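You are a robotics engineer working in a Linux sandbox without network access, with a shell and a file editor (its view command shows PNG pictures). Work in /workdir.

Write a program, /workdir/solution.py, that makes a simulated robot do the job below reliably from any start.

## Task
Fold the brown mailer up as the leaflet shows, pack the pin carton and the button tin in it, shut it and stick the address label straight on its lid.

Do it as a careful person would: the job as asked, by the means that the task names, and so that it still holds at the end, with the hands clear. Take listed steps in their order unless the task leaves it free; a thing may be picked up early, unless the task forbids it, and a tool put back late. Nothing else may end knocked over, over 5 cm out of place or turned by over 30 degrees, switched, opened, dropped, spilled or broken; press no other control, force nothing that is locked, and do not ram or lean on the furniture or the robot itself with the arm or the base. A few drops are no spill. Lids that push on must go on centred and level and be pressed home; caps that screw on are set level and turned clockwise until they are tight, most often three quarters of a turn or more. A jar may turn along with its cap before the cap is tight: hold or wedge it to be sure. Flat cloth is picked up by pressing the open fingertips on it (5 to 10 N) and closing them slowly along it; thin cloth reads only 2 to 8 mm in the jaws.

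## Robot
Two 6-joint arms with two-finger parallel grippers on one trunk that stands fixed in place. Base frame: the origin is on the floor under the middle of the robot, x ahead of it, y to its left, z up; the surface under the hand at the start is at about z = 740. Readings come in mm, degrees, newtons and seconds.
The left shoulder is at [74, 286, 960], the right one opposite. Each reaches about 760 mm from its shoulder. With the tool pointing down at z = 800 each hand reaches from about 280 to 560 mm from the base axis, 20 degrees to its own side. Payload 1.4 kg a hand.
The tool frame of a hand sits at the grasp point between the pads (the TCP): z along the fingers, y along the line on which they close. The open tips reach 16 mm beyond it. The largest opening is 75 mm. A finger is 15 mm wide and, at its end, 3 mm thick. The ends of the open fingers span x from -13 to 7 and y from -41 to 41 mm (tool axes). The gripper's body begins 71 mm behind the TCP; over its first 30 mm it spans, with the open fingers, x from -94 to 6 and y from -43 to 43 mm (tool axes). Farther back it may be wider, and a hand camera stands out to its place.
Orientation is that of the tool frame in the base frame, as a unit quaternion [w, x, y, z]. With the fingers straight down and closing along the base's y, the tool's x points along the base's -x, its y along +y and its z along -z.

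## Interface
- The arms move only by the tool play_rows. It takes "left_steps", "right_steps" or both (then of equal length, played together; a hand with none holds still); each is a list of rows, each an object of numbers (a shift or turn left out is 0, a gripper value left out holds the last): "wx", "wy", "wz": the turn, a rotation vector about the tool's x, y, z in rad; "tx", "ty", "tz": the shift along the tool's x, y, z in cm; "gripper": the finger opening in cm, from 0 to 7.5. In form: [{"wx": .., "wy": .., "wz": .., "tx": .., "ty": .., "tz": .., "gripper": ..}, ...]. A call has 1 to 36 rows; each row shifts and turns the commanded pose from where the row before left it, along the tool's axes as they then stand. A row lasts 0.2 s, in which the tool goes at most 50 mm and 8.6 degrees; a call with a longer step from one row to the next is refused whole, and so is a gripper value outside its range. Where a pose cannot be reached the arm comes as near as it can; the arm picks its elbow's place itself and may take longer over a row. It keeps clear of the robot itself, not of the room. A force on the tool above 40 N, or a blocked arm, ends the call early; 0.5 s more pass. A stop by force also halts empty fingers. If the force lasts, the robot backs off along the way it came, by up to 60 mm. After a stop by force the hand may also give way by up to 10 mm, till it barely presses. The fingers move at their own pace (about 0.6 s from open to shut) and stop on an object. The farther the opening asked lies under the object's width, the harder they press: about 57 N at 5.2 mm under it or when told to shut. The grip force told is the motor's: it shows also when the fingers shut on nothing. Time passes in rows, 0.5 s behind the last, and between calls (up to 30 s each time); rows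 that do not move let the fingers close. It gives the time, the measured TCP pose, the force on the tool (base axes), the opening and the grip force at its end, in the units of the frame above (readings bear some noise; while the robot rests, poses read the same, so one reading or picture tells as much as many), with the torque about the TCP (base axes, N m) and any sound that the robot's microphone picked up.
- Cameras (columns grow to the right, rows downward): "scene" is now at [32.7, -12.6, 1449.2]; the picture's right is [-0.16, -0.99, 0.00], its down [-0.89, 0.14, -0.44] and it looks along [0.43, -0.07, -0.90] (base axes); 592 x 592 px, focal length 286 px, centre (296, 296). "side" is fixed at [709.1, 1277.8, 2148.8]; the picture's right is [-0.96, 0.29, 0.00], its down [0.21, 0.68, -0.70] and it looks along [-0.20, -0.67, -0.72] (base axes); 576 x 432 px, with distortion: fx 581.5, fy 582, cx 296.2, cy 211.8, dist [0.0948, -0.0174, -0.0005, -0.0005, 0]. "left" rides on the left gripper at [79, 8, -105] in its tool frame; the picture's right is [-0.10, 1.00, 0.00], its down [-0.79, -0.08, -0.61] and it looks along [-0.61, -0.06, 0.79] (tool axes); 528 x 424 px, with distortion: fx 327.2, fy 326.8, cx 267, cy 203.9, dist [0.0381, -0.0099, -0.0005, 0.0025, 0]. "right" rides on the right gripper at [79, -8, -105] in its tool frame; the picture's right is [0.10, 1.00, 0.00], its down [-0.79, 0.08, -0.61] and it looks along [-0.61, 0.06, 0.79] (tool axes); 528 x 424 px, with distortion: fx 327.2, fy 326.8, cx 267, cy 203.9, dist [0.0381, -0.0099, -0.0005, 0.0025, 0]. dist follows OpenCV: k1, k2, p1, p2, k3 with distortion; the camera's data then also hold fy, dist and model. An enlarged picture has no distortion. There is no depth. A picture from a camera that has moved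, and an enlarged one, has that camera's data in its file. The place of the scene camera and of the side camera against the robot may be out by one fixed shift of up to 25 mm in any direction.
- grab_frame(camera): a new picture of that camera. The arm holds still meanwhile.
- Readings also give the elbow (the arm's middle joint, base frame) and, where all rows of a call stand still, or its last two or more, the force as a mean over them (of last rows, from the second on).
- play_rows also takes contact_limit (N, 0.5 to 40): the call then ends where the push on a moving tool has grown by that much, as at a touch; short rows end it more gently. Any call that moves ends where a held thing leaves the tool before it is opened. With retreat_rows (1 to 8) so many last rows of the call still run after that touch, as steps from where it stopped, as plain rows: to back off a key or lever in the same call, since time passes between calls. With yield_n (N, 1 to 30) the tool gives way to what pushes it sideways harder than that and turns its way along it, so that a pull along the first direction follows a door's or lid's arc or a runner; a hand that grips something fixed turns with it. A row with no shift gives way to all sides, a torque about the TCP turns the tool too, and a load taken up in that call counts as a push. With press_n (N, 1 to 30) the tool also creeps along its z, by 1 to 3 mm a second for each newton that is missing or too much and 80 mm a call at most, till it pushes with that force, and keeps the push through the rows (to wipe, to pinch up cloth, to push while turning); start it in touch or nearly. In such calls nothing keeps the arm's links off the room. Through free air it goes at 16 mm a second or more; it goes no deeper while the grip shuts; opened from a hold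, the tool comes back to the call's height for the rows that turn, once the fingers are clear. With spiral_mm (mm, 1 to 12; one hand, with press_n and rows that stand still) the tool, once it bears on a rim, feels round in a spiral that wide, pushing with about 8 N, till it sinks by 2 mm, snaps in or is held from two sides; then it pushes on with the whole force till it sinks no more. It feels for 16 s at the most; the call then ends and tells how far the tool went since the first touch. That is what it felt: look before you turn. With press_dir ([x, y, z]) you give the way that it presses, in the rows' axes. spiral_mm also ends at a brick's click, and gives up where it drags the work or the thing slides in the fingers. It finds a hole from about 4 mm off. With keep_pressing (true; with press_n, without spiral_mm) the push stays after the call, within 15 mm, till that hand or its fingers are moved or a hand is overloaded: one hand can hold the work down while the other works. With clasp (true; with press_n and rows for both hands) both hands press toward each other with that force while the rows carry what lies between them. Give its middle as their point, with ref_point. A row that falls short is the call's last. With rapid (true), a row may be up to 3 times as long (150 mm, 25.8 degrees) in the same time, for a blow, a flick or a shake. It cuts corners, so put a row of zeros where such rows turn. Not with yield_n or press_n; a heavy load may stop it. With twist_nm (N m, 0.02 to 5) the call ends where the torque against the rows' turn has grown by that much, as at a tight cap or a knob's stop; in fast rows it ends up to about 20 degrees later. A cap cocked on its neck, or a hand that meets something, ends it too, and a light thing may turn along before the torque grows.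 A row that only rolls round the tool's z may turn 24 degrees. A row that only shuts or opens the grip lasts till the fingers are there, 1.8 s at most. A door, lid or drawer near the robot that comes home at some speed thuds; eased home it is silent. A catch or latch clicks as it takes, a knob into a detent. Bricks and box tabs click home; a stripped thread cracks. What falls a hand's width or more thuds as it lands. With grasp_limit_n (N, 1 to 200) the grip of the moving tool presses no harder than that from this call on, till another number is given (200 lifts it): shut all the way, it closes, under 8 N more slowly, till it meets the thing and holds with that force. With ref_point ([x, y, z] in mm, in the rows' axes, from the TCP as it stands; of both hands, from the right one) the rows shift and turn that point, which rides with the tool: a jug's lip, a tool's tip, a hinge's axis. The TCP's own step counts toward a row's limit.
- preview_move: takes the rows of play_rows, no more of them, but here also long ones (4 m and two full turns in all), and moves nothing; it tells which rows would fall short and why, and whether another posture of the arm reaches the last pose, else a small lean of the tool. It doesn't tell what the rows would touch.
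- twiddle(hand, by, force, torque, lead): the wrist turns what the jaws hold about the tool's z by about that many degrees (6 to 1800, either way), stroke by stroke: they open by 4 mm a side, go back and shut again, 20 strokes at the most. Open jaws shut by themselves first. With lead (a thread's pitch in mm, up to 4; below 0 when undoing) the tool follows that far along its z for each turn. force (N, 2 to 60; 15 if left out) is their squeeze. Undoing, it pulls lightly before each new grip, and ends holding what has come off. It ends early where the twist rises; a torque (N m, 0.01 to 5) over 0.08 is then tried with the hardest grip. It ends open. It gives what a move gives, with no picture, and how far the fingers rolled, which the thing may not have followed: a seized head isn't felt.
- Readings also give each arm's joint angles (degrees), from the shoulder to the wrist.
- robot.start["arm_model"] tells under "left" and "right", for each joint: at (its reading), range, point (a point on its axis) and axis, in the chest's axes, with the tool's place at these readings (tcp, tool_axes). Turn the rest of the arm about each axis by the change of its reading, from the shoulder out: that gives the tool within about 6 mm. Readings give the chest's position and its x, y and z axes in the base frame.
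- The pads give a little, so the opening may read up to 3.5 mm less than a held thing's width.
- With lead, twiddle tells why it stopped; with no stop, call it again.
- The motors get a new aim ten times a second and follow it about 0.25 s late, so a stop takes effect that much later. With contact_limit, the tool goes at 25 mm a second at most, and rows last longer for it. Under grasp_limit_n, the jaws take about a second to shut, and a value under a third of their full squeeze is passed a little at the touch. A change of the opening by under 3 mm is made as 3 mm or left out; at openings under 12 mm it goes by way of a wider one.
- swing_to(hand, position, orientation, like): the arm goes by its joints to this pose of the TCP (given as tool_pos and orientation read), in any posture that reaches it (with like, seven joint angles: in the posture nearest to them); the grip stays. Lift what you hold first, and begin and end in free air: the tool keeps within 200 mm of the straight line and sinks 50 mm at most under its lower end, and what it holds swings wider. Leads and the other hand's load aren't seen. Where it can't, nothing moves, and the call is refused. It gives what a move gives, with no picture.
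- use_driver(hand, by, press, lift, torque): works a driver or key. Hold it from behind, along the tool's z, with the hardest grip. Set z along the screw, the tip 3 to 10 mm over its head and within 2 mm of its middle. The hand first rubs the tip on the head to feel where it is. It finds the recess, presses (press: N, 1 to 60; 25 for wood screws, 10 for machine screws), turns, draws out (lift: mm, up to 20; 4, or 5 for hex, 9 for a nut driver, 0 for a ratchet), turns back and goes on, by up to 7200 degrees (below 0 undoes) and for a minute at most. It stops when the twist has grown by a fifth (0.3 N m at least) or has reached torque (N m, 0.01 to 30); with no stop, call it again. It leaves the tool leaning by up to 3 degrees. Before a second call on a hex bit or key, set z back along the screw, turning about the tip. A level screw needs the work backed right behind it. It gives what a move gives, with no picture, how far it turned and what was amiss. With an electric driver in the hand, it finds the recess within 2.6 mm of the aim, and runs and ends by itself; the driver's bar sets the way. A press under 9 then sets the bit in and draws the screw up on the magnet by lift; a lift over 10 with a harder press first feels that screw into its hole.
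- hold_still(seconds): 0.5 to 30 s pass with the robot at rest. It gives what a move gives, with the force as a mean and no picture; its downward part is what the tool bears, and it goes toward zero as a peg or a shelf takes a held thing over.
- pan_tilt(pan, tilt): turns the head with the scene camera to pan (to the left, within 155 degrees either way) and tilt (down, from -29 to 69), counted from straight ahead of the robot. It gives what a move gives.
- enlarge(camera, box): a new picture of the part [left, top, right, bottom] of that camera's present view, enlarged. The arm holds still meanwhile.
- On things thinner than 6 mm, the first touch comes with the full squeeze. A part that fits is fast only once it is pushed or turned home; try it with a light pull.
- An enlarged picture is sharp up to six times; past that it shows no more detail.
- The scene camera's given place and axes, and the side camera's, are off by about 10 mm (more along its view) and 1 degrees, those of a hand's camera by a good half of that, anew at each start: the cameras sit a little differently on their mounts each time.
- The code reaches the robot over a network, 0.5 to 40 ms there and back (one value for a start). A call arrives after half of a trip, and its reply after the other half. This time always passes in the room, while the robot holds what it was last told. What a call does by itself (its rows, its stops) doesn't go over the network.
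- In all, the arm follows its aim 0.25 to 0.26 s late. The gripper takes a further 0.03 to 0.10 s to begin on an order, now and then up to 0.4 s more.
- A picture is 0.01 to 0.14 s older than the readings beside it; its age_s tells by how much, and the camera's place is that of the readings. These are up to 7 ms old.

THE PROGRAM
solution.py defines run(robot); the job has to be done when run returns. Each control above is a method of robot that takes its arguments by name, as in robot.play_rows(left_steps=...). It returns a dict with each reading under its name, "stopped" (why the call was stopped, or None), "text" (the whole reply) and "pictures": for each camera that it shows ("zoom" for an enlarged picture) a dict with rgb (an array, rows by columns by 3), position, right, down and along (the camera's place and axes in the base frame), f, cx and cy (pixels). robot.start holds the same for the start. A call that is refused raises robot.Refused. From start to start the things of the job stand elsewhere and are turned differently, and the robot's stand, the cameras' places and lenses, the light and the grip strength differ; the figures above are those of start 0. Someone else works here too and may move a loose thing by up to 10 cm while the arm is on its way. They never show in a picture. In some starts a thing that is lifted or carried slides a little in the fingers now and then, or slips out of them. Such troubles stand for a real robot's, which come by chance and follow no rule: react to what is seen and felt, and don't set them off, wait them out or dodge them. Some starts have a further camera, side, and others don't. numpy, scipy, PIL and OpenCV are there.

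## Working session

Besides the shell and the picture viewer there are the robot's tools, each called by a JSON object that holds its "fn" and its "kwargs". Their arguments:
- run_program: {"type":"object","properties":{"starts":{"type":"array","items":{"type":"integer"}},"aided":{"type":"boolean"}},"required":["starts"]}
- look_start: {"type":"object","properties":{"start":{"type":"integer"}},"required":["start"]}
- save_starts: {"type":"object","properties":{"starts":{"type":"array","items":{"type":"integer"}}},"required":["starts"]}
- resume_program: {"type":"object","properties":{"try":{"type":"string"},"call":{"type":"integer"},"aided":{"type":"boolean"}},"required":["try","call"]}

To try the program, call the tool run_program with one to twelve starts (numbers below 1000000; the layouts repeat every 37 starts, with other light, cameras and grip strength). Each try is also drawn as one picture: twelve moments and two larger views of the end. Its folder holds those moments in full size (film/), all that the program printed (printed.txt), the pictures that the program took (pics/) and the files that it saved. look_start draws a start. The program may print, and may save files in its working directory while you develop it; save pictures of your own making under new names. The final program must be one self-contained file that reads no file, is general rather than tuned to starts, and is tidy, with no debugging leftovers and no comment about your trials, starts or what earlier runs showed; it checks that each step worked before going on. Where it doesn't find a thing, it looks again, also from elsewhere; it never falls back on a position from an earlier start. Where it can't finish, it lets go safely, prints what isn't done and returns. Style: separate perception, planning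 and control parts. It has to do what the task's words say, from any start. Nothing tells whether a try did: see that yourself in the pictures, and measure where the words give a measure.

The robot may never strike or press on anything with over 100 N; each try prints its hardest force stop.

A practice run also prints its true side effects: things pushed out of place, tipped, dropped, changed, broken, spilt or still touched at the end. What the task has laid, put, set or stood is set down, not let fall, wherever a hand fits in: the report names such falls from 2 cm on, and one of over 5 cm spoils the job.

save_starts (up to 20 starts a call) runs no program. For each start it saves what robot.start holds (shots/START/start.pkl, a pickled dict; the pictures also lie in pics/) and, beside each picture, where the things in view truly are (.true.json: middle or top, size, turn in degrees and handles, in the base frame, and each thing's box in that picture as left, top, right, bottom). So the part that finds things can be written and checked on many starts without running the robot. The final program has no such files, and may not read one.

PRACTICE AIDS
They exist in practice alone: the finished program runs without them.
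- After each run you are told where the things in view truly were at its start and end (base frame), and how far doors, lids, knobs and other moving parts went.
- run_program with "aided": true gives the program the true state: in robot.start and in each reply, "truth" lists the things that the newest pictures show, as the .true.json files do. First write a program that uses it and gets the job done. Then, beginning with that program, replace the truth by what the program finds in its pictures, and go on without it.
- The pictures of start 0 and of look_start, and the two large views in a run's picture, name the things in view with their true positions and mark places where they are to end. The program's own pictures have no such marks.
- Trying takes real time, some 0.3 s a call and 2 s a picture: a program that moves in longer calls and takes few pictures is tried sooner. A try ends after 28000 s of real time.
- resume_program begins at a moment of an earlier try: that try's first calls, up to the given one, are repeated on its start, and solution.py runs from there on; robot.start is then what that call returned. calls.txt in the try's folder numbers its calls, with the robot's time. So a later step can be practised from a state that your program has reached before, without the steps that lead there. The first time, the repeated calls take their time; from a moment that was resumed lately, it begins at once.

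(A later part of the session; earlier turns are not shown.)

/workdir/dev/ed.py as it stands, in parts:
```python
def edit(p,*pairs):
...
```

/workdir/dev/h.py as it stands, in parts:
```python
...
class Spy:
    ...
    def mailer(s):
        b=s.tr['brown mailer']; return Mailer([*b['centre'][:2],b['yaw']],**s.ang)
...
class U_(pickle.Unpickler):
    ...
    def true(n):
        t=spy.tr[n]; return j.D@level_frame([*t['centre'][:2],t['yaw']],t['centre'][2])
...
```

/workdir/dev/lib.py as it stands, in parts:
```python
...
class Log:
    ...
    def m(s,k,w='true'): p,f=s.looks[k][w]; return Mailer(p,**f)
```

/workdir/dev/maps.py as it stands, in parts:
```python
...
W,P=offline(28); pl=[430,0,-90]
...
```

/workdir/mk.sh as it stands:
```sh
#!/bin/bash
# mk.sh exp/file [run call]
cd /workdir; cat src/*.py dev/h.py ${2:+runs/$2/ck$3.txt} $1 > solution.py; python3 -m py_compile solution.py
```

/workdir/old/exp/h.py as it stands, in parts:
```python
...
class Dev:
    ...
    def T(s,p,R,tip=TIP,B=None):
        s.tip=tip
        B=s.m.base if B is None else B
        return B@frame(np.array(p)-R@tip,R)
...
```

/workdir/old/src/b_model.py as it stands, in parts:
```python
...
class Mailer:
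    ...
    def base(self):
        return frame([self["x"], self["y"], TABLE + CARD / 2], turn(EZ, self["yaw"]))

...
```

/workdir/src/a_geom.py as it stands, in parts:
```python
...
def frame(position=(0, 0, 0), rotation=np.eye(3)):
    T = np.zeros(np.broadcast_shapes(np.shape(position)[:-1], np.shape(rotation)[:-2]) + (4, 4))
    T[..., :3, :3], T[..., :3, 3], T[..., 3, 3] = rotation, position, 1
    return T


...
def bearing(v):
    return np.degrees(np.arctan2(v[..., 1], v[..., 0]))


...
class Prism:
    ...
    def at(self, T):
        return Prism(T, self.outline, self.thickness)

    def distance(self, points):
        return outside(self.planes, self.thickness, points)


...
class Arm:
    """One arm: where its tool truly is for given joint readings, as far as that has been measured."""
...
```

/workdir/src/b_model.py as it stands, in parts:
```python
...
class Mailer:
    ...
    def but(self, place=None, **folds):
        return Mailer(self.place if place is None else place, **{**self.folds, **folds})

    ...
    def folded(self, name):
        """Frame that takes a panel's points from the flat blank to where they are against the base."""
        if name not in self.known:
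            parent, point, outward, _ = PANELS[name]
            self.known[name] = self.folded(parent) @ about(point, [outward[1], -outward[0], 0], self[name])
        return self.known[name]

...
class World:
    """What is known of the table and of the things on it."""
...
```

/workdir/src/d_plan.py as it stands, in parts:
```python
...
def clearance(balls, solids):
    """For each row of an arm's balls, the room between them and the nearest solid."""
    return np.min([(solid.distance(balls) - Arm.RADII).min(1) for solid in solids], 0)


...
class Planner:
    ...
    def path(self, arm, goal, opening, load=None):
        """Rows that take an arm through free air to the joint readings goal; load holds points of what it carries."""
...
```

```bash
cd /workdir && cat src/h_job.py dev/h.py exp/s1.py dev/ed.py
```

```text
# =========================================================================== control: the job

class Job:
    """Does the steps one after the other, and looks after each whether it has worked."""

    def __init__(self, robot):
        self.motion, self.world = Motion(robot), World()
        self.arms = self.motion.arms
        self.planner = Planner(self.world, self.arms)
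        self.hands = Hands(self.motion, self.planner)
        self.lookout = Lookout(Eyes(robot, self.arms), self.hands)
        self.tried = 0  # strokes made so far for the step in hand

    @property
    def mailer(self):
        return self.world.mailer

    def slide(self, route):
        """Slide the mailer along a route, as far as the hands can go."""
        plan, place = self.planner.tow(route)
        if plan:
            done = self.hands.perform(plan)
        else:
            strokes, place = self.planner.drag(route)
            done = self.hands.drag(strokes)
        if done:
            self.world.mailer = self.mailer.but(place)
        self.lookout.look()

    def attempts(self, count):
        """Count some attempts, with more and more liberty to do things in another way."""
        for attempt in range(count):
            self.planner.whim = 5 * attempt
            yield attempt

    def prepare(self, what, ways, **options):
        """A plan for one of the strokes that ways gives, the mailer being slid to where it can be made."""
        for _ in range(7):
            strokes, holds = ways()
            plan = self.planner.here(strokes, holds, **options)
            if plan:
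                return plan
            route = self.planner.route(strokes, holds, **options)
            if route is None:
                break
            self.slide(route)
            self.planner.whim += 3
        raise Trouble("there is no room on the table for " + what)

    def achieve(self, what, done, ways, tries=6):
        """Repeat the strokes that ways gives until done says so."""
        for self.tried in self.attempts(tries):
            if done():
                return
            self.hands.perform(self.prepare(what, ways))
            self.lookout.look()
        if not done():
            raise Trouble(what + " did not work")

    def lay_out(self):
        """Turn the flat mailer so that its front is towards the robot."""
        for _ in self.attempts(6):
            route = self.planner.route(lifts(self.mailer, "front", [58]))
            if route is None or norm((route[-1] - route[0]) * [1, 1, 4]) < 70:
                return
            self.slide(route)

    def raise_walls(self):
        """The back wall is half raised first, as a low lid tips the mailer and an upright one is in the hands' way."""
        def lift(name, least):
            self.achieve(f"lifting the {name} wall", lambda: self.mailer[name] > least and self.mailer["rear"] < 4,
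                         lambda: (lifts(self.mailer, name), None), 8)

        def push(name, least, top):
            self.achieve(f"folding the {name} wall", lambda: self.mailer[name] > least,
                         lambda: wall_pushes(self.mailer, name, top + min(2 * self.tried, 7)))
        lift("back", 26)
        lift("front", 22)
        push("back", 42, 100)
        push("front", 83, 149)
        push("back", 83, 149)

    def turn_ears(self):
        for name in ("back_earR", "front_earR", "back_earL", "front_earL"):
            self.achieve("turning an ear in", lambda: self.mailer[name] > 68,
                         lambda: ear_pushes(self.mailer, name), 6)

    def close_side(self, letter):
        def ways():
            if self.mailer["outer" + letter] < 32:
                return side_lifts(self.mailer, letter)
            if self.mailer["back"] < 84:
                return wall_pushes(self.mailer, "back", 94)
            return roll_overs(self.mailer, letter)
        self.achieve("closing a side", lambda: self.mailer.side_is_home(letter), ways, 8)

    def pack(self, name, x, squeeze):
        def drops(pitch=31):
            return item_drops(self.mailer, item_grip(pitch), ITEMS[name][1], squeeze, x)

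        things, here = self.world.things, self.planner.here
        for _ in range(8):
            self.lookout.find_item(name)
            if self.mailer.holds(things[name]):
                del things[name]
                return
            self.prepare("packing", lambda: (drops(), None), spare=ITEMS)
            plans = (here(item_picks(self.mailer, things[name], pitch, squeeze), spare=[name], arms=[arm])
                     for pitch, arm in product((31, 27, 35), self.arms) if here(drops(pitch), spare=ITEMS, arms=[arm]))
            plan = next(filter(None, plans), None)
            if plan:
                self.transfer(name, plan, x, squeeze)
            else:
                plan, shift = self.planner.fetch(name)
                self.hands.perform(plan)
                things[name] = things[name].at(frame(shift) @ things[name].T)
        raise Trouble(f"packing the {name} did not work")

    def transfer(self, name, plan, x, squeeze):
        arm, width, base = plan.arm, ITEMS[name][1], self.mailer.base
        self.hands.perform(plan)
        if abs(arm.opening - width) > 6:
            self.hands.work(arm, [step._replace(opening=75) for step in plan.stroke.work[::-1]])
            return
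        item = self.world.things.pop(name)
        grip = inverse(item.T) @ base @ plan.stroke.work[-1].pose
        drop = self.planner.here(item_drops(self.mailer, grip, width, squeeze, x), spare=ITEMS, arms=[arm]).stroke
        self.hands.carry(arm, base @ drop.poses[0], apply(inverse(grip), item.outline - ITEM_HEIGHT / 2 * EZ))
        self.hands.work(arm, drop.steps[1:])
        self.world.things[name] = item.at(base @ drop.work[-1].pose @ inverse(grip))

    def fold_wing(self, letter):
        def ways():
            strokes = pinch_folds(self.mailer, name, [104]) if self.mailer[name] < 45 else wing_squeezes(self.mailer, letter)
            return strokes, wall_holds(self.mailer, self.mailer)
        name = "wing" + letter
        self.achieve("folding a wing", lambda: self.mailer[name] > 88, ways)

    def shut_lid(self):
        def ways():
            if self.mailer["lid"] > 63 and self.mailer["tuck"] > 85:
                return lid_presses(self.mailer), None
            if self.mailer["lid"] > 15:
                return tuck_ins(self.mailer)
            if self.mailer["tuck"] < 28:
                return tuck_folds(self.mailer)
            if self.mailer["tuck"] < 54:
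                return top_pushes(self.mailer, "tuck", 116, 38)
            return top_pushes(self.mailer, "lid", 58, 84)
        self.achieve("shutting the lid", lambda: self.mailer["lid"] > 87, ways, 8)

    def stick_label(self):
        def picks(arm):
            plans = {grip: self.planner.here(label_picks(self.mailer, label, grip), spare=["feeder"], arms=[arm]) for grip in LABEL_GRIPS}
            return {grip: plan for grip, plan in plans.items() if plan}

        def ways():
            lays.update({lay: grip for grip in grips for lay in label_lays(self.mailer, grip)})
            return label_dabs(self.mailer, [(0, 22)]), list(lays)
        self.lookout.find_label()
        label, lays = self.world.label, {}
        arm = max(self.arms, key=lambda arm: len(picks(arm)))
        grips, presser = picks(arm), self.planner.other(arm)
        if not grips:
            raise Trouble("the label is out of reach")
        _, press, _, lay = self.prepare("sticking the label on", ways, arms=[presser])
        self.hands.perform(picks(arm)[lays[lay]])
        base = self.mailer.base
        self.hands.make_way(arm, base @ lay.poses)
        self.hands.carry(arm, base @ lay.poses[0], TIP + [[-30, 0, LABEL_FREE], [30, 0, LABEL_FREE]])
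        self.hands.work(arm, lay.work[1:])
        self.hands.begin(presser, press)
        self.hands.work(arm, lay.leave)
        self.hands.work(presser, press.leave)
        self.hands.perform(self.planner.here(label_dabs(self.mailer, list(product((-18, 18), (34, 17, 0, -17, -35))))))

# ---- dev harness
import pickle,time,re,base64,zlib,io
np.set_printoptions(suppress=True,linewidth=200,precision=1,legacy="1.25")
NM={'front wall':'front','back wall':'back','lid':'lid','tuck flap':'tuck'}
for a,b in (('left','L'),('right','R')):
    NM.update({a+' outer wall':'outer'+b,a+' wall top':'top'+b,a+' inner wall':'inner'+b,a+' back ear':'back_ear'+b,a+' front ear':'front_ear'+b,a+' lid wing':'wing'+b})
def sh(f): return ' '.join(f"{k.replace('front_ear','fe').replace('back_ear','be').replace('outer','o').replace('inner','i').replace('top','t').replace('wing','w')}={v:.0f}" for k,v in f.items() if abs(v)>1.5)
class Spy:
    def __init__(s,r): s.r=r; s.start=r.start; s.n=0; s.zooms=0; s.tr={}; s.ang={}; s.note(r.start); s.ims=[]; s.cams={}; s.t=0
    def note(s,r):
        s.seen={}; s.t=r.get('time_s',getattr(s,'t',0))
        for t in r.get('truth',[]):
            s.tr[t['name']]=t
            if t['name'][13:] in NM: s.seen[NM[t['name'][13:]]]=t['now']
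        s.ang.update(s.seen)
    def __getattr__(s,k):
        def f(**kw):
            s.n+=1; s.zooms+=k=="enlarge"; r=getattr(s.r,k)(**kw); s.note(r)
            if k=='play_rows':
                ex=[l for l in r['text'].split('\n') if l and not re.match(r'(left_|right_|time_s|chest|head|left joints|right joints|truth|stops so far)',l)]
                if ex: print('   !',s.n,str(ex)[:230])
            return r
        return f
    def mailer(s):
        b=s.tr['brown mailer']; return Mailer([*b['centre'][:2],b['yaw']],**s.ang)
    def pic(s,tag,cams=('scene','side'),c=None,rad=200):
        c=apply(JOBS[0].mailer.base,[0,20,50]) if c is None else c
        for cam in cams:
            if cam in HANDS: im=s.grab_frame(camera=cam)['pictures'][cam]['rgb']
            else:
                if cam not in s.cams:
                    try: s.cams[cam]=s.grab_frame(camera=cam)['pictures'][cam]
                    except Exception: s.cams[cam]=None
                p=s.cams[cam]
                if p is None: continue
                d=c-p['position'];z=d@p['along'];u=d@p['right']/z*p['f']+p['cx'];v=d@p['down']/z*p['f']+p['cy'];w=rad/z*p['f']
                im=s.enlarge(camera=cam,box=[int(u-w),int(v-w*.75),int(u+w),int(v+w*.75)])['pictures']['zoom']['rgb']
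            im=cv2.cvtColor(im,cv2.COLOR_RGB2BGR);h=im.shape[0];k=min(h,int(im.shape[1]*.75));im=cv2.resize(im[(h-k)//2:(h+k)//2],(400,300),interpolation=cv2.INTER_AREA)
            cv2.putText(im,tag,(3,14),0,.5,(0,255,255),1);s.ims.append(im)
    def done(s):
        if s.ims:
            n=min(4,len(s.ims))
            ims=s.ims+[0*s.ims[0]]*(-len(s.ims)%n);cv2.imwrite('m.png',np.vstack([np.hstack(ims[i:i+n]) for i in range(0,len(ims),n)]))
class P_(pickle.Pickler):
    def persistent_id(s,o):
        if isinstance(o,Spy): return 'spy'
        if isinstance(o,type) and globals().get(o.__name__) is o and o.__module__==__name__: return o.__name__
class U_(pickle.Unpickler):
    def persistent_load(s,k): return s.spy if k=='spy' else globals()[k]
SUM=[]; QLOG=[]
def say(*a): print(*a); SUM.append(' '.join(map(str,a)))
STATE=None; VERBOSE=False; PICS=None
def stepwise(mo,spy):
    f=Motion.follow
    def follow(self,arm,steps,base,**kw):
        if not VERBOSE or len(steps)>30: return f(self,arm,steps,base,**kw)
        for st in steps:
            old=dict(spy.ang); ok=f(self,arm,[st],base,**kw); r=self.reply; m=spy.mailer(); iB=inverse(m.base)
            print(f"    {spy.n} {arm.hand[0]} tip={apply(iB@arm.pose,TIP).round()} e={(iB[:3,:3]@(apply(arm.pose,TIP)-apply(arm.aimed,TIP))).round()} F={(iB[:3,:3]@r[arm.hand+'_ft_force']).round()} w={arm.opening:.0f}/{r[arm.hand+'_finger_force']:.0f} B={apply(inverse(base),m.base[:3,3])[:2].round()},{wrap(m.place[2]-bearing(base[:3,0])):.0f},{spy.tr['brown mailer']['tilt']}",sh({k:v for k,v in spy.seen.items() if abs(v-old.get(k,0))>1}))
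            if PICS and len(steps)>3: spy.pic(str(spy.n),PICS,rad=150)
            if not ok: return False
        return True
    Motion.follow=follow
VLOG=[]; LOOKS=[]; SPY=[]; JOBS=[]
_vi=View.__init__
def _vinit(s,picture,T,balls=(),balance=None):
    s.k=SPY[0].zooms-1
    VLOG.append(dict(k=s.k,n=SPY[0].n,p={k:v for k,v in picture.items() if k!='rgb'},T=T,balls=balls,balance=balance)); _vi(s,picture,T,balls,balance)
View.__init__=_vinit
def dump(): pickle.dump(dict(views=VLOG,looks=LOOKS),open('log.pkl','wb'))
def save(s):
    spy=SPY[0]; b=io.BytesIO(); r=s.motion.reply; s.motion.reply={k:v for k,v in r.items() if k!='pictures'}
    P_(b).dump((s.__dict__,spy.n,spy.tr,spy.ang)); open(f'ck{spy.n}.txt','w').write('STATE='+repr(base64.b64encode(zlib.compress(b.getvalue())))+'\n')
_pf=Hands.perform
def perform(s,plan,*a,**k):
    T=plan.stroke.poses[0]; print(f"  do {plan.arm.hand[0]} z={T[:3,2].round(1)} at={T[:3,3].round()} n={len(plan.stroke.steps)}",'hold '+str(plan.hold.poses[2][:3,3].round()) if plan.hold else '')
    return _pf(s,plan,*a,**k)
Hands.perform=perform
TRUST=False
def hook(j):
    spy=SPY[0]; look=Lookout.look; cal=Lookout.calibrate; fi=Lookout.find_item; fl=Lookout.find_label
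    def true(n):
        t=spy.tr[n]; return j.D@level_frame([*t['centre'][:2],t['yaw']],t['centre'][2])
    def tm():
        T=true('brown mailer'); return spy.mailer().but([*T[:2,3],bearing(T[:3,0])])
    j_=dict(last=None)
    def calibrate_(s):
        cal(s)
        if spy.tr: j.D=j.mailer.base@inverse(spy.mailer().base); print('cal',j.mailer.place,spy.mailer().place,round(spy.t))
        save(j)
    def look_(s,*a,**k):
        n0=len(VLOG); pred=j.mailer
        if not TRUST: globals()['track']=lambda views,m,*a,**k:m
        look(s,*a,**k); est=j.mailer; t=tm() if spy.tr else est; last=getattr(j,'last',pred)
        LOOKS.append(dict(views=list(range(n0,len(VLOG))),n=spy.n,things={k:(v.T,v.outline,v.thickness) for k,v in j.world.things.items()},tilt=spy.tr['brown mailer']['tilt'] if spy.tr else 0,**{k:(m.place,m.folds) for k,m in dict(pred=pred,est=est,true=t,last=last).items()}))
        if not TRUST: j.world.mailer=t
        j.last=j.mailer
        err=sh({k:est[k]-t[k] for k in t.folds if abs(est[k]-t[k])>3})+(' P'+str(est.place-t.place) if norm((est.place-t.place)[:2])>2.5 or abs(wrap(est.place[2]-t.place[2]))>1 else '')
        say(f"#{spy.n} t={spy.t:.0f}",t.place.round() if gap(t.base,last.base)[0]>3 else '',sh({k:v+1e-3*0 for k,v in t.folds.items() if abs(v-last[k])>2.5}),'TILT' if LOOKS[-1]['tilt']>3 else '','ERR '+err if TRUST and err else ''); save(j); dump()
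        if LOOKS[-1]['tilt']>8: raise KeyError('tilted')
    def cmp(n,T):
        if n in spy.tr: d=inverse(true(n))@T; print('   ',n,'err',d[:2,3],round(wrap(bearing(d[:3,0]),180),1),'at',true(n)[:3,3].round())
    def fi_(s,n,*a,**k): fi(s,n,*a,**k); cmp(n,j.world.things[n].T)
    def fl_(s): fl(s); cmp('address label',j.world.label)
    Lookout.look,Lookout.calibrate,Lookout.find_item,Lookout.find_label=look_,calibrate_,fi_,fl_
    globals().update(true=true,tm=tm)
def run(robot):
    spy=Spy(robot); SPY.append(spy); job=Job.__new__(Job) if STATE else Job(spy); hook(job); JOBS.append(job); t0=time.time(); stepwise(None,spy)
    if STATE:
        u=U_(io.BytesIO(zlib.decompress(base64.b64decode(STATE)))); u.spy=spy
        d,spy.n,tr,ang=u.load(); job.__dict__.update(d); spy.tr={**tr,**spy.tr}; spy.ang={**ang,**spy.ang}
    try: main(job,spy)
    except Exception:
        import traceback; print(traceback.format_exc()[-400:] if 'Trouble' not in traceback.format_exc()[-100:] else traceback.format_exc()[-80:])
    dump(); spy.done(); print('real',round(time.time()-t0),'cpu',round(time.process_time()))
def main(j,spy):
    if not STATE: j.lookout.calibrate()
    if j.world.label is None: j.lookout.survey(); print('edge',j.world.edge,'leaf',j.world.things['leaflet'].T[:3,3]); j.lookout.look()
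    if max(j.mailer['front'],j.mailer['back'])<5: j.lay_out()
    j.raise_walls(); j.turn_ears()
    j.close_side('L'); j.close_side('R')
    if 'button tin' in j.world.things: j.pack('button tin',34,12)
    if 'pin carton' in j.world.things: j.pack('pin carton',-32,6)
    j.lookout.look()
    j.fold_wing('R'); j.fold_wing('L')
    j.shut_lid()
    j.stick_label(); spy.pic('l'); print(apply(inverse(tm().base),true('address label')[:3,3]),spy.tr['address label']['yaw']-spy.mailer().place[2])
    j.lookout.look()
def edit(p,*pairs):
    import glob
    p=p if '/' in p else glob.glob('/workdir/src/'+p+'*')[0]
    s=open(p).read()
    for x in pairs:
        if len(x)==2:
            assert x[0] in s,(p,x[0]); s=s.replace(*x)
        else:
            a=s.index(x[0]); b=s.index(x[1],a) if x[1] else len(s); s=s[:a]+x[2]+s[b:]
    open(p,'w').write(s)
```

```bash
cd /workdir && cat dev/lib.py dev/off.py
```

```text
import sys,pickle,re,glob,json,time
for _f in sorted(glob.glob('/workdir/src/*.py')): exec(compile(open(_f).read(),_f,'exec'))
np.set_printoptions(suppress=True,linewidth=200,precision=1,legacy="1.25")
def layout(i):
    o={}
    for f in glob.glob(f'/workdir/shots/{i}/pics/*.true.json'):
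        d=json.load(open(f)); d=d if isinstance(d,list) else d.get('things',d)
        for t in d: o[t['name']]=t
    return o
def shot(i): return pickle.load(open(f'/workdir/shots/{i}/start.pkl','rb'))
def offline(i,edge=300,leaf=760):
    st=shot(i);tr=layout(i);W=World()
    for n in ('pin carton','button tin'):
        if n in tr: t=tr[n]; W.things[n]=Prism(level_frame([*t['centre'][:2],t['yaw']],748.5),rectangle(*t['size'][:2]),17)
    if 'address label' in tr: t=tr['address label']; W.things['feeder']=Prism(level_frame([*t['centre'][:2],t['yaw']],777.5)@frame([0,28,0]),rectangle(120,143),75)
    W.things['leaflet']=Prism(frame([leaf+30,30,880]),rectangle(60,420),280)
    W.edge=np.array([1,0,-float(edge)]); b=tr['brown mailer']; W.mailer=Mailer([*b['centre'][:2],b['yaw']])
    return W,Planner(W,[Arm(st,h) for h in HANDS])
def settle_plan(W,P,ways,say=True):
    for k in range(8):
        t=time.time();s,h=ways(W.mailer);p=P.here(s,h)
        if p:
            if say: print(' ok',p.arm.hand,p.stroke.poses[0][:3,2],p.stroke.poses[0][:3,3],W.mailer.place,'hold' if p.hold else '',p.hold.poses[2][:3,3] if p.hold else '',round(time.time()-t,1))
            return p
        p,pl=P.shift(s,h)
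        if say: print('   drag',p.arm.hand,pl,'lift' if (pl==W.mailer.place).all() else 'press' if p.stroke.work[-1].force is not None else 'grip',round(time.time()-t,1))
        W.mailer=(p.stroke.leave[-1].shape or W.mailer).but(pl)
    raise Trouble('drags')
def selfcheck(st,m):
    out=[]
    for s,p in zip(st.steps,Arm.hand_balls(st.poses,st.openings)):
        R=Arm.RADII[:len(p)]; sh=s.shape or m
        d=sh.distances(p)-R; d[among(st.touches)|sh.flat,:34]=999; a,b=np.unravel_index(d.argmin(),d.shape)
        out.append(f"{d.min():.0f}:{list(PANELS)[a]}/{b}")
    return ' '.join(out)
def reachmap(P,S,arm=1,rs=range(300,640,40),step=15):
    a=P.arms[arm]; print('yaw-bearing ',' '.join(f'{y:4d}' for y in range(-180,180,step)))
    for r in rs:
        b=-30*a.side; pl=np.array([[a.shoulder[0]+r*cosd(b),a.shoulder[1]+r*sind(b),y+b] for y in range(-180,180,step)])
        sl=np.max([P.slack(a,st,level_frame(pl,741.4)) for st in S],0); print(f'{r:11d} ',' '.join(f'{s:4.0f}' if s>2.5 else '   .' for s in sl))
def load_ck(run,n):
    import io,zlib,base64
    class U(pickle.Unpickler):
        def persistent_load(s,k): return globals().get(k)
    g={}; exec(open(f'/workdir/runs/{run}/ck{n}.txt').read(),g)
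    return U(io.BytesIO(zlib.decompress(base64.b64decode(g['STATE'])))).load()[0]
def placemap(P,S,H=None,xs=(380,440,500,560),ys=(-80,0,80),step=20,margin=0):
    th=P.world.things; P.world.things={}; e=P.world.edge; P.world.edge=np.array([1,0,-320.])
    print('     yaw ',' '.join(f'{y:4d}' for y in range(-180,180,step)))
    for x in xs:
        for y in ys:
            out=[]
            for yaw in range(-180,180,step):
                p=P.choose(S,H,level_frame([[x,y,yaw]],741.4),margin)[1]
                out.append('   '+(p.arm.hand[0] if p else '.'))
            print(f'{x:4d} {y:4d}',' '.join(out))
    P.world.things=th; P.world.edge=e
def chk(P,S,H=None): p=P.here(S,H); print(len(S),H and len(H),P.here(S) is not None,p and (p.arm.hand,p.stroke.poses[2][:3,2]),p and p.hold and p.hold.poses[2][:3,2:].T.ravel()); return p
def pairs(P,S,H):
    b=P.world.mailer.base
    def fit(X): return [(a,s,P.try_stroke(a,s,b,0)) for a in P.arms for s in X if P.slack(a,s,b[None])[0]>2.5 and P.try_stroke(a,s,b,0) is not None]
    out=[]
    for (a,s,B),(h,t,O) in product(fit(S),fit(H)):
        if a is not h:
            D=norm(B[:,:,None]-O[len(t.work)-1])-Arm.RADII[:,None]-Arm.RADII
            out.append((D.min().round(),np.unravel_index(D.argmin(),D.shape),a.hand,s.poses[2][:3,2],t.poses[2][:3,2:].T.ravel()))
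    for o in sorted(out,key=lambda o:-o[0])[:4]: print(o)
def pm(P,S,H=None,xs=(400,440,480),ys=(-60,0,60),tag=''):
    W=P.world; print(tag,len(S),H and len(H)); th,e=W.things,W.edge; W.things={}; W.edge=np.array([1,0,-320.])
    for x in xs:
        print(x,' | '.join(''.join((lambda p:(p.arm.hand[0] if p else '.'))(P.choose(S,H,level_frame([[x,y,yaw]],741.4),4)[1]).translate(str.maketrans('lr.','LR_') if yaw==-90 else {}) for yaw in range(-170,0,10)) for y in ys))
    W.things,W.edge=th,e
def load_views(path):
    d=pickle.load(open(path if path[0]=='/' else f'/workdir/runs/{path}.pkl','rb')); V=[]
    for e in d['views']:
        v=View({**e['p'],'rgb':cv2.imdecode(e['png'],1)},e['T'],[np.pad(b,((0,60-len(b)),(0,0)),'edge') for b in e['balls']],e['balance']); v.tag=e['tag']; V.append(v)
    return V,d
def draw(v,m=None,w=None,text='',polys=()):
    im=np.clip(v.colours*1.2,0,255).astype('u1')[...,::-1].copy(); im[v.free==0,0]=160; k=(w or im.shape[1])/im.shape[1]; im=cv2.resize(im,None,fx=k,fy=k,interpolation=cv2.INTER_AREA if k<1 else cv2.INTER_CUBIC)
    if m is not None:
        E=visible_edges(v,panel_frames(m))
        for p_,b in zip(E.pixels,E.bare): cv2.circle(im,tuple((((p_+.5)*k-.5)*8).astype(int)),6,(0,0,255) if b else (255,255,0),-1,cv2.LINE_AA,3)
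    for P in polys: cv2.polylines(im,[(((v.project(P)+.5)*k-.5)*8).astype('i4')],True,(0,255,255),1,cv2.LINE_AA,3)
    cv2.putText(im,text or getattr(v,'tag',''),(3,14),0,.5,(0,255,255),1); return im
def sheet(ims,cols,out='/tmp/m.png'):
    H=max(i.shape[0] for i in ims); W=max(i.shape[1] for i in ims); M=np.zeros((-(-len(ims)//cols)*H,cols*W,3),'u1')
    for k,i in enumerate(ims): M[k//cols*H:,k%cols*W:][:i.shape[0],:i.shape[1]]=i
    cv2.imwrite(out,M)
def offline(i):
    st=shot(i);tr=layout(i);W=World(); A=[Arm(st,h) for h in HANDS]; V=[]; b=tr['brown mailer']; W.mailer=m=Mailer([*b['centre'][:2],b['yaw']])
    for c,p in st['pictures'].items():
        if c in HANDS: continue
        v=View(p,camera_frame(p),[a.balls(a.q,75)[0] for a in A])
        for a in A: v.cover(np.linspace(*linkage(a.q,a.side)[1][1:3],5),np.full(5,75.)); v.cover(a.balls(a.q,75)[0,52:57],np.full(5,70.))
        m2,sh=locate([v],m,60,0); v.T=m.base@inverse(m2.base)@v.T; V.append(v)
    W.edge=find_table_edge(V[:1]); W.things['leaflet']=find_leaflet(V)
    for n in ('pin carton','button tin'):
        if n in tr: t=tr[n]; W.things[n]=Prism(level_frame([*t['centre'][:2],t['yaw']],748.5),rectangle(*t['size'][:2]),17)
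    if 'address label' in tr: t=tr['address label']; W.label=level_frame([*t['centre'][:2],t['yaw']],815); W.things['feeder']=Prism(W.label@frame([0,28,-37.5]),rectangle(120,143),75)
    return W,Planner(W,A)
def topview(W,ms=(),text=''):
    im=np.zeros((200,300,3),'u1'); f=lambda P:(np.c_[(675-P[:,1])/4.5,(930-P[:,0])/4.5]*8).astype('i4')
    im[:int((930+W.edge[2])/4.5)]=(40,70,40)
    for n,s in W.things.items():
        if s: cv2.fillPoly(im,[f(apply(s.T,s.outline-(110*EZ if n=='leaflet' else 0)))],(200,200,200),8,3)
    for m,c in zip(ms,[(60,120,190),(0,255,255),(255,255,0),(255,0,255)]*9):
        for n in PANELS: cv2.polylines(im,[f(apply(m.base@m.folded(n),HULLS[n]))],True,c,1,8,3)
    cv2.putText(im,text,(3,14),0,.5,(0,255,255),1); return im
class Log:
    def __init__(s,run):
        s.dir=glob.glob(f'/workdir/runs/{run}*')[0]; s.__dict__.update(pickle.load(open(s.dir+'/log.pkl','rb'))); s.files=sorted(glob.glob(s.dir+'/pics/*zoom.png'),key=lambda f:int(f.split('/')[-1].split('_')[0]))
    def view(s,i):
        e=s.views[i]; v=View({**e['p'],'rgb':cv2.imread(s.files[e['k']])[...,::-1]},e['T'],[np.pad(b,((0,60-len(b)),(0,0)),'edge') for b in e['balls']],e['balance']); v.tag=str(i); return v
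    def m(s,k,w='true'): p,f=s.looks[k][w]; return Mailer(p,**f)
exec(open('/workdir/dev/lib.py').read())
class Fake:
    def __init__(s,st): s.start=st
class FM(Motion):
    rows=0
    def play(s,tracks,carrying=False,**o):
        for a,t in tracks.items():
            a.aim=np.array(t[-1][0]); a.q=a.aim.copy()
            if t[-1][1] is not None: a.opening=s.asked[a.hand]=t[-1][1]
            if o.get('grasp_limit_n') in (6,12) and a.opening==0: a.opening=51
        s.rows+=len(t)+3; return True
Lookout.look=lambda s,*a,**k:s.watch()
def _fi(s,n): s.hands.go(s.arms[0],s.planner.looks_down(s.arms[0],s.world.things[n].T[:3,3],(240,290))[0])
def _fl(s): s.hands.go(s.arms[1],s.planner.looks_down(s.arms[1],s.world.label[:3,3],(240,290))[0])
Lookout.find_item,Lookout.find_label=_fi,_fl
OUT=[]; _pf=Hands.perform
def perform(s,plan,*a,**k):
    r=_pf(s,plan); OUT.append(plan.arm.hand[0]); m=s.world.mailer
    if plan.hold and 'front' in plan.hold.touches: s.world.mailer=m.but(front=min(m['front'],90))
    return r
Hands.perform=perform
class Off(Job):
    def __init__(s,i):
        Job.__init__(s,Fake(shot(i))); s.motion.__class__=FM; s.world.__dict__.update(offline(i)[0].__dict__); OUT.clear(); s.out=OUT
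        for a in s.arms: s.hands.park(a)
    def slide(s,r):
        Job.slide(s,r); p=s.mailer.place; s.out.append(f'({p[0]:.0f},{p[1]:.0f},{wrap(p[2]):.0f})')
def go(i):
    j=Off(i); t=time.process_time()
    try:
        for n,f in (('',j.lay_out),('W',j.raise_walls),('E',j.turn_ears),('S',lambda:[j.close_side(c) for c in 'LR']),('P',lambda:[j.pack('button tin',34,12),j.pack('pin carton',-32,6)]),
                ('Wi',lambda:[j.fold_wing(c) for c in 'RL']),('T',j.shut_lid),('L',j.stick_label)):
            j.out.append(' '+n+':'); f()
    except Exception as e:
        j.out.append(' FAIL '+repr(e)); pickle.dump((j.mailer.place,j.mailer.folds,[a.aim for a in j.arms]),open(f'/tmp/fail{i}.pkl','wb'))
        if not isinstance(e,Trouble): import traceback; traceback.print_exc()
    print(i,''.join(j.out),f'sim {j.motion.rows*.2:.0f} cpu {time.process_time()-t:.0f}',flush=True)
if __name__=='__main__':
    from multiprocessing import Pool
    Pool(2).map(go,[int(a) for a in sys.argv[1:]] or range(37),1)
```

```bash
cd /workdir && python3 - <<'E'
import sys; sys.path.insert(0,'dev')
from ed import edit
edit('d',("return np.min([(solid.distance(balls) - Arm.RADII).min(1) for solid in solids], 0)","return np.min([(solid.distance(balls) - Arm.RADII).min(1) for solid in solids], 0)"))
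edit('/workdir/dev/lib.py',("th,e=W.things,W.edge; W.things={}; W.edge=np.array([1,0,-320.])\n    for x in xs:\n        print(x,","th,e=W.things,W.edge; W.things=World().things; W.things['leaflet']=W.things['leaflet'].at(frame([1300,0,890])); W.edge=np.array([1,0,-320.])\n    for x in xs:\n        print(x,"))
E
export OMP_NUM_THREADS=1; time python3 dev/maps.py 2>&1 | tail -100
```

```text
liftF 48 None
360 rrrrrrr._..llll.r | rrrrrrr._.lllllll | l.rrrr.._.lllllll
400 rrrrrrrr_.lllllll | rrrrrrrr_llllllll | rrrrrrr._llllllll
440 rrrrrrr._.lllllll | rrrrrrr._.lllllll | rrrrrrr._.lllllll
480 rrrrrr.._...llll. | rrrrrr.._..llllll | .rrrr..._..llllll
liftB 12 None
360 ..rrrrr._.llrrrrr | ....rr.._..ll.... | lllllrr._.lllll..
400 ..rrrrrrRlllll... | ...rrrrrLlllll... | ...rrrrrLllllll..
440 .rrrrrrrRlllllrrr | lrrrrrrrRlllllllr | lllrrrrrLlllllll.
480 .rrrrrrr_.lllllrr | lrrrrrrr_lllllllr | llrrrrr._lllllll.
pushB0 124 90
360 rrrrrrrrLllllllll | rrrrrrrrRllllllll | rrrrrrrrRllllllll
400 rrrrrrrrLllllllll | rrrrrrrr_llllllll | rrrrrrrrRllllllll
440 rrrrrrr._llllllll | rrrrrrrr_llllllll | rrrrrrrr_.lllllll
480 rrrrrrr._llllllll | rrrrrrr._.lllllll | rrrrrrrr_.lllllll
pushB 296 6
360 ....rrrrLllll.... | ....rrrrLllll.... | ....rrrrRllll....
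400 ....rrrrLllll.... | ....rrrrLllll.... | ....rrrrRllll....
440 .....rrrLlll..... | .....rrr_lll..... | .....rrrRlll.....
480 ......r._ll...... | ......rr_ll...... | ......rr_.l......
pushF 778 98
360 ....ll.._..rr.... | ....ll.._..rr.... | ....ll.._..rr....
400 .llllll._.rrrrrrr | lllllll._.rrrrrrr | lllllll._.rrrrrr.
440 ..llllllLlrrrrrr. | ..lllllrLlrrrrr.. | .llllllrRrrrrrr..
480 llllllllLlrrrrrrr | lllllllrLlrrrrrrr | lllllllrRrrrrrrrr
back_earR 58 88
360 ....rrrrRr....... | .....rrrRr....... | .....rrrRr.......
400 ...rrrrrR........ | ....rrrrRr....... | .r..rrrrRr.......
440 ..rrrrrrR........ | r.rrrrrrR........ | rrrrrrrrR........
480 rrrrrrrr_........ | rrrrrrrr_........ | rrrrrrrr_........
front_earR 181 58
360 .......rRrrrrrrrr | .......rRrrrrrrrr | ........Rrrrrrrrr
400 ......rrRrrrrrrrr | ......rrRrrrrrrrr | ......rrRrrrrrrrr
440 rlll.rrrRrrrrrrrr | lllr.rrrRrrrrrrrr | .....rrrRrrrrrrrr
480 rrrlrrrrRrrrrrrr. | rrrrrrrrRrrrrrrr. | rrrrrrrrRrrrrrrr.
sideR 4 16
360 ........Rrrr..... | ........Rrrr..... | ........Rrrr.....
400 ........Rrrrr.... | ........Rrrrr.... | ........Rrrrrr...
440 .......rRrrrr.... | .......rRrrrr.... | .......rRrrrr....
480 ......rrRrrr..... | ......rrRrrr..... | ......rrRrrrr....
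nudge 550 52
360 rrrrrrrrLllllllll | rrrrrrrrRllllllll | rrrrrrrrRllllllll
400 rrrrrrrrLllllllll | rrrrrrrrLllllllll | rrrrrrrrRllllllll
440 rrrrrrrrLllllllll | rrrrrrrrLllllllll | rrrrrrrrRllllllll
480 rrrrrrrrLllllllll | rrrrrrrrLllllllll | rrrrrrrrRllllllll
rollR 2 13
360 ........Rrrr..... | ........Rrrr..... | ........Rrrr.....
400 .......rRrrrr.... | .......rRrrrr.... | .......rRrrrr....
440 ......rrRrrr..... | ......rrRrrr..... | ......rrRrrr.....
480 .....rrrRrr...... | ......rrRrrr..... | ......rrRrrr.....
sideL 4 17
360 .....lllL........ | .....lllL........ | .....lllL........
400 ...lllllL........ | ....llllL........ | ....llllL........
440 ....llllLl....... | ....llllLl....... | ....llllLl.......
480 ....llllLll...... | .....lllLll...... | .....lllLll......
rollL 2 14
360 .....lll_........ | .....lll_........ | .....lll_........
400 ....llllLl....... | ....llllLl....... | ....llllLl.......
440 .....lllLll...... | .....lllLll...... | .....lllLll......
480 .....lllLllll.... | .....lllLllll.... | ......llLlll.....
drop 1 None
360 ...lllllLllrrrrrr | ...lllllLlllrrrrr | ...lllllLllllrrrr
400 llllllllLlrrrrrrr | llllllllLlllrrrrr | llllllllLlllllrrr
440 llllllllLrrrrrrrr | llllllllLlllrrrrr | llllllllLllllrrrr
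480 llllllllRrrrrrrrr | llllllllLlrrrrrrr | llllllllLllllrrrr
wing1 3 18
360 ......rrRr....... | ......rrRrr...... | ....r..rRrr......
400 ...r..rrRr....... | ......rrRr....... | ....rrrrRr.......
440 ...rrrrrR........ | ....rrrrR........ | ....rrrrRr.......
480 ...rrrrrR........ | ....rrrrR........ | .....rrrR........
wing2 3 17
360 r...rrrrRr....... | rrrrrrrrRrr...... | rrrrrrrrRrr......
400 r..rrrrrRr....... | rrrrrrrrRr....... | rrrrrrrrRr.......
440 rrrrrrrrR........ | rrrrrrrrRr....... | rrrrrrrrRr.......
480 rrrrrrrrR........ | rrrrrrrrR........ | rrrrrrrrR........
tuck1 18 2
360 rrrrrr.._..lllll. | rrrrrr.._..llllll | .rrrrr.._..llllll
400 .rrrrrrr_lllllll. | .rrrrrrr_lllllll. | .rrrrrrr_lllllll.
440 .rrrrrrrLllllll.. | .rrrrrrrLlllllll. | ..rrrrrrRlllllll.
480 .rrrrrrrLllllll.. | .rrrrrrrLlllllll. | ..rrrrrrRlllllll.
tuck2 1364 30
360 rrrrrrrrLllllllll | rrrrrrrrRllllllll | rrrrrrrrRllllllll
400 rrrrrrrlRllllllll | rrrr.rrrLllllllll | .r.rrrrrRllllllll
440 lrrrrrrrLllllrlrr | llrrrrrrRlllllrlr | llllrrrrLllllllll
480 rllrlrrrLllllllrr | llrrrrrlRlllrllrr | llrrlrllRllrlllll
lid1 957 30
360 rrrrrrrrLllllllll | rrrrrrrrLllllllll | rrrrrrrrLllllllll
400 rrrrrrrrRllllllll | rrrrrrrrLllllllll | rrrrrrrlLllllllll
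440 rrrrrrrrRrlllllll | rrrrrrrrRllllllll | rrrrrrrlLllllllll
480 rrrrrrrrRllllllll | rrrrrrrrRllllllll | rrrrrrrrLllllllll
tuckin 8 30
360 ...rrr.._..lll... | ...rrr.._..lll... | ...rrr.._..lll...
400 rrrrrrrrRlllllll. | .rrrrrrrLlllllll. | .rrrrrrrLllllllll
440 .rrrrrrrLllllll.. | .rrrrrrlLlllllll. | ..rrrrrlLlllllll.
480 ..rrrrrrRllllll.. | ..rrrrrrLllllll.. | ..rrrrrrLllllll..
real	4m13.230s
user	7m32.546s
sys	0m0.322s
```

```bash
cd /workdir && python3 - <<'E'
import sys; sys.path.insert(0,'dev')
from ed import edit
edit('/workdir/dev/h.py',("        T=true('brown mailer'); return spy.mailer().but([*T[:2,3],bearing(T[:3,0])])",
"""        T=true('brown mailer'); m=spy.mailer().but([*T[:2,3],bearing(T[:3,0])]); tl=spy.tr['brown mailer']['tilt']
        if tl>3 and m['back']<30: m=m.but(rear=tl); m=m.but(m.place-np.r_[m.base[:2,:2]@m.folded('base')[:2,3],0])
        return m"""),("if LOOKS[-1]['tilt']>8: raise","if LOOKS[-1]['tilt']>8 and t['back']>=30: raise"))
E
./mk.sh exp/s1.py; export OMP_NUM_THREADS=1; (python3 dev/off.py > /tmp/off.txt 2>&1 &)
```

```text
(no output)
```

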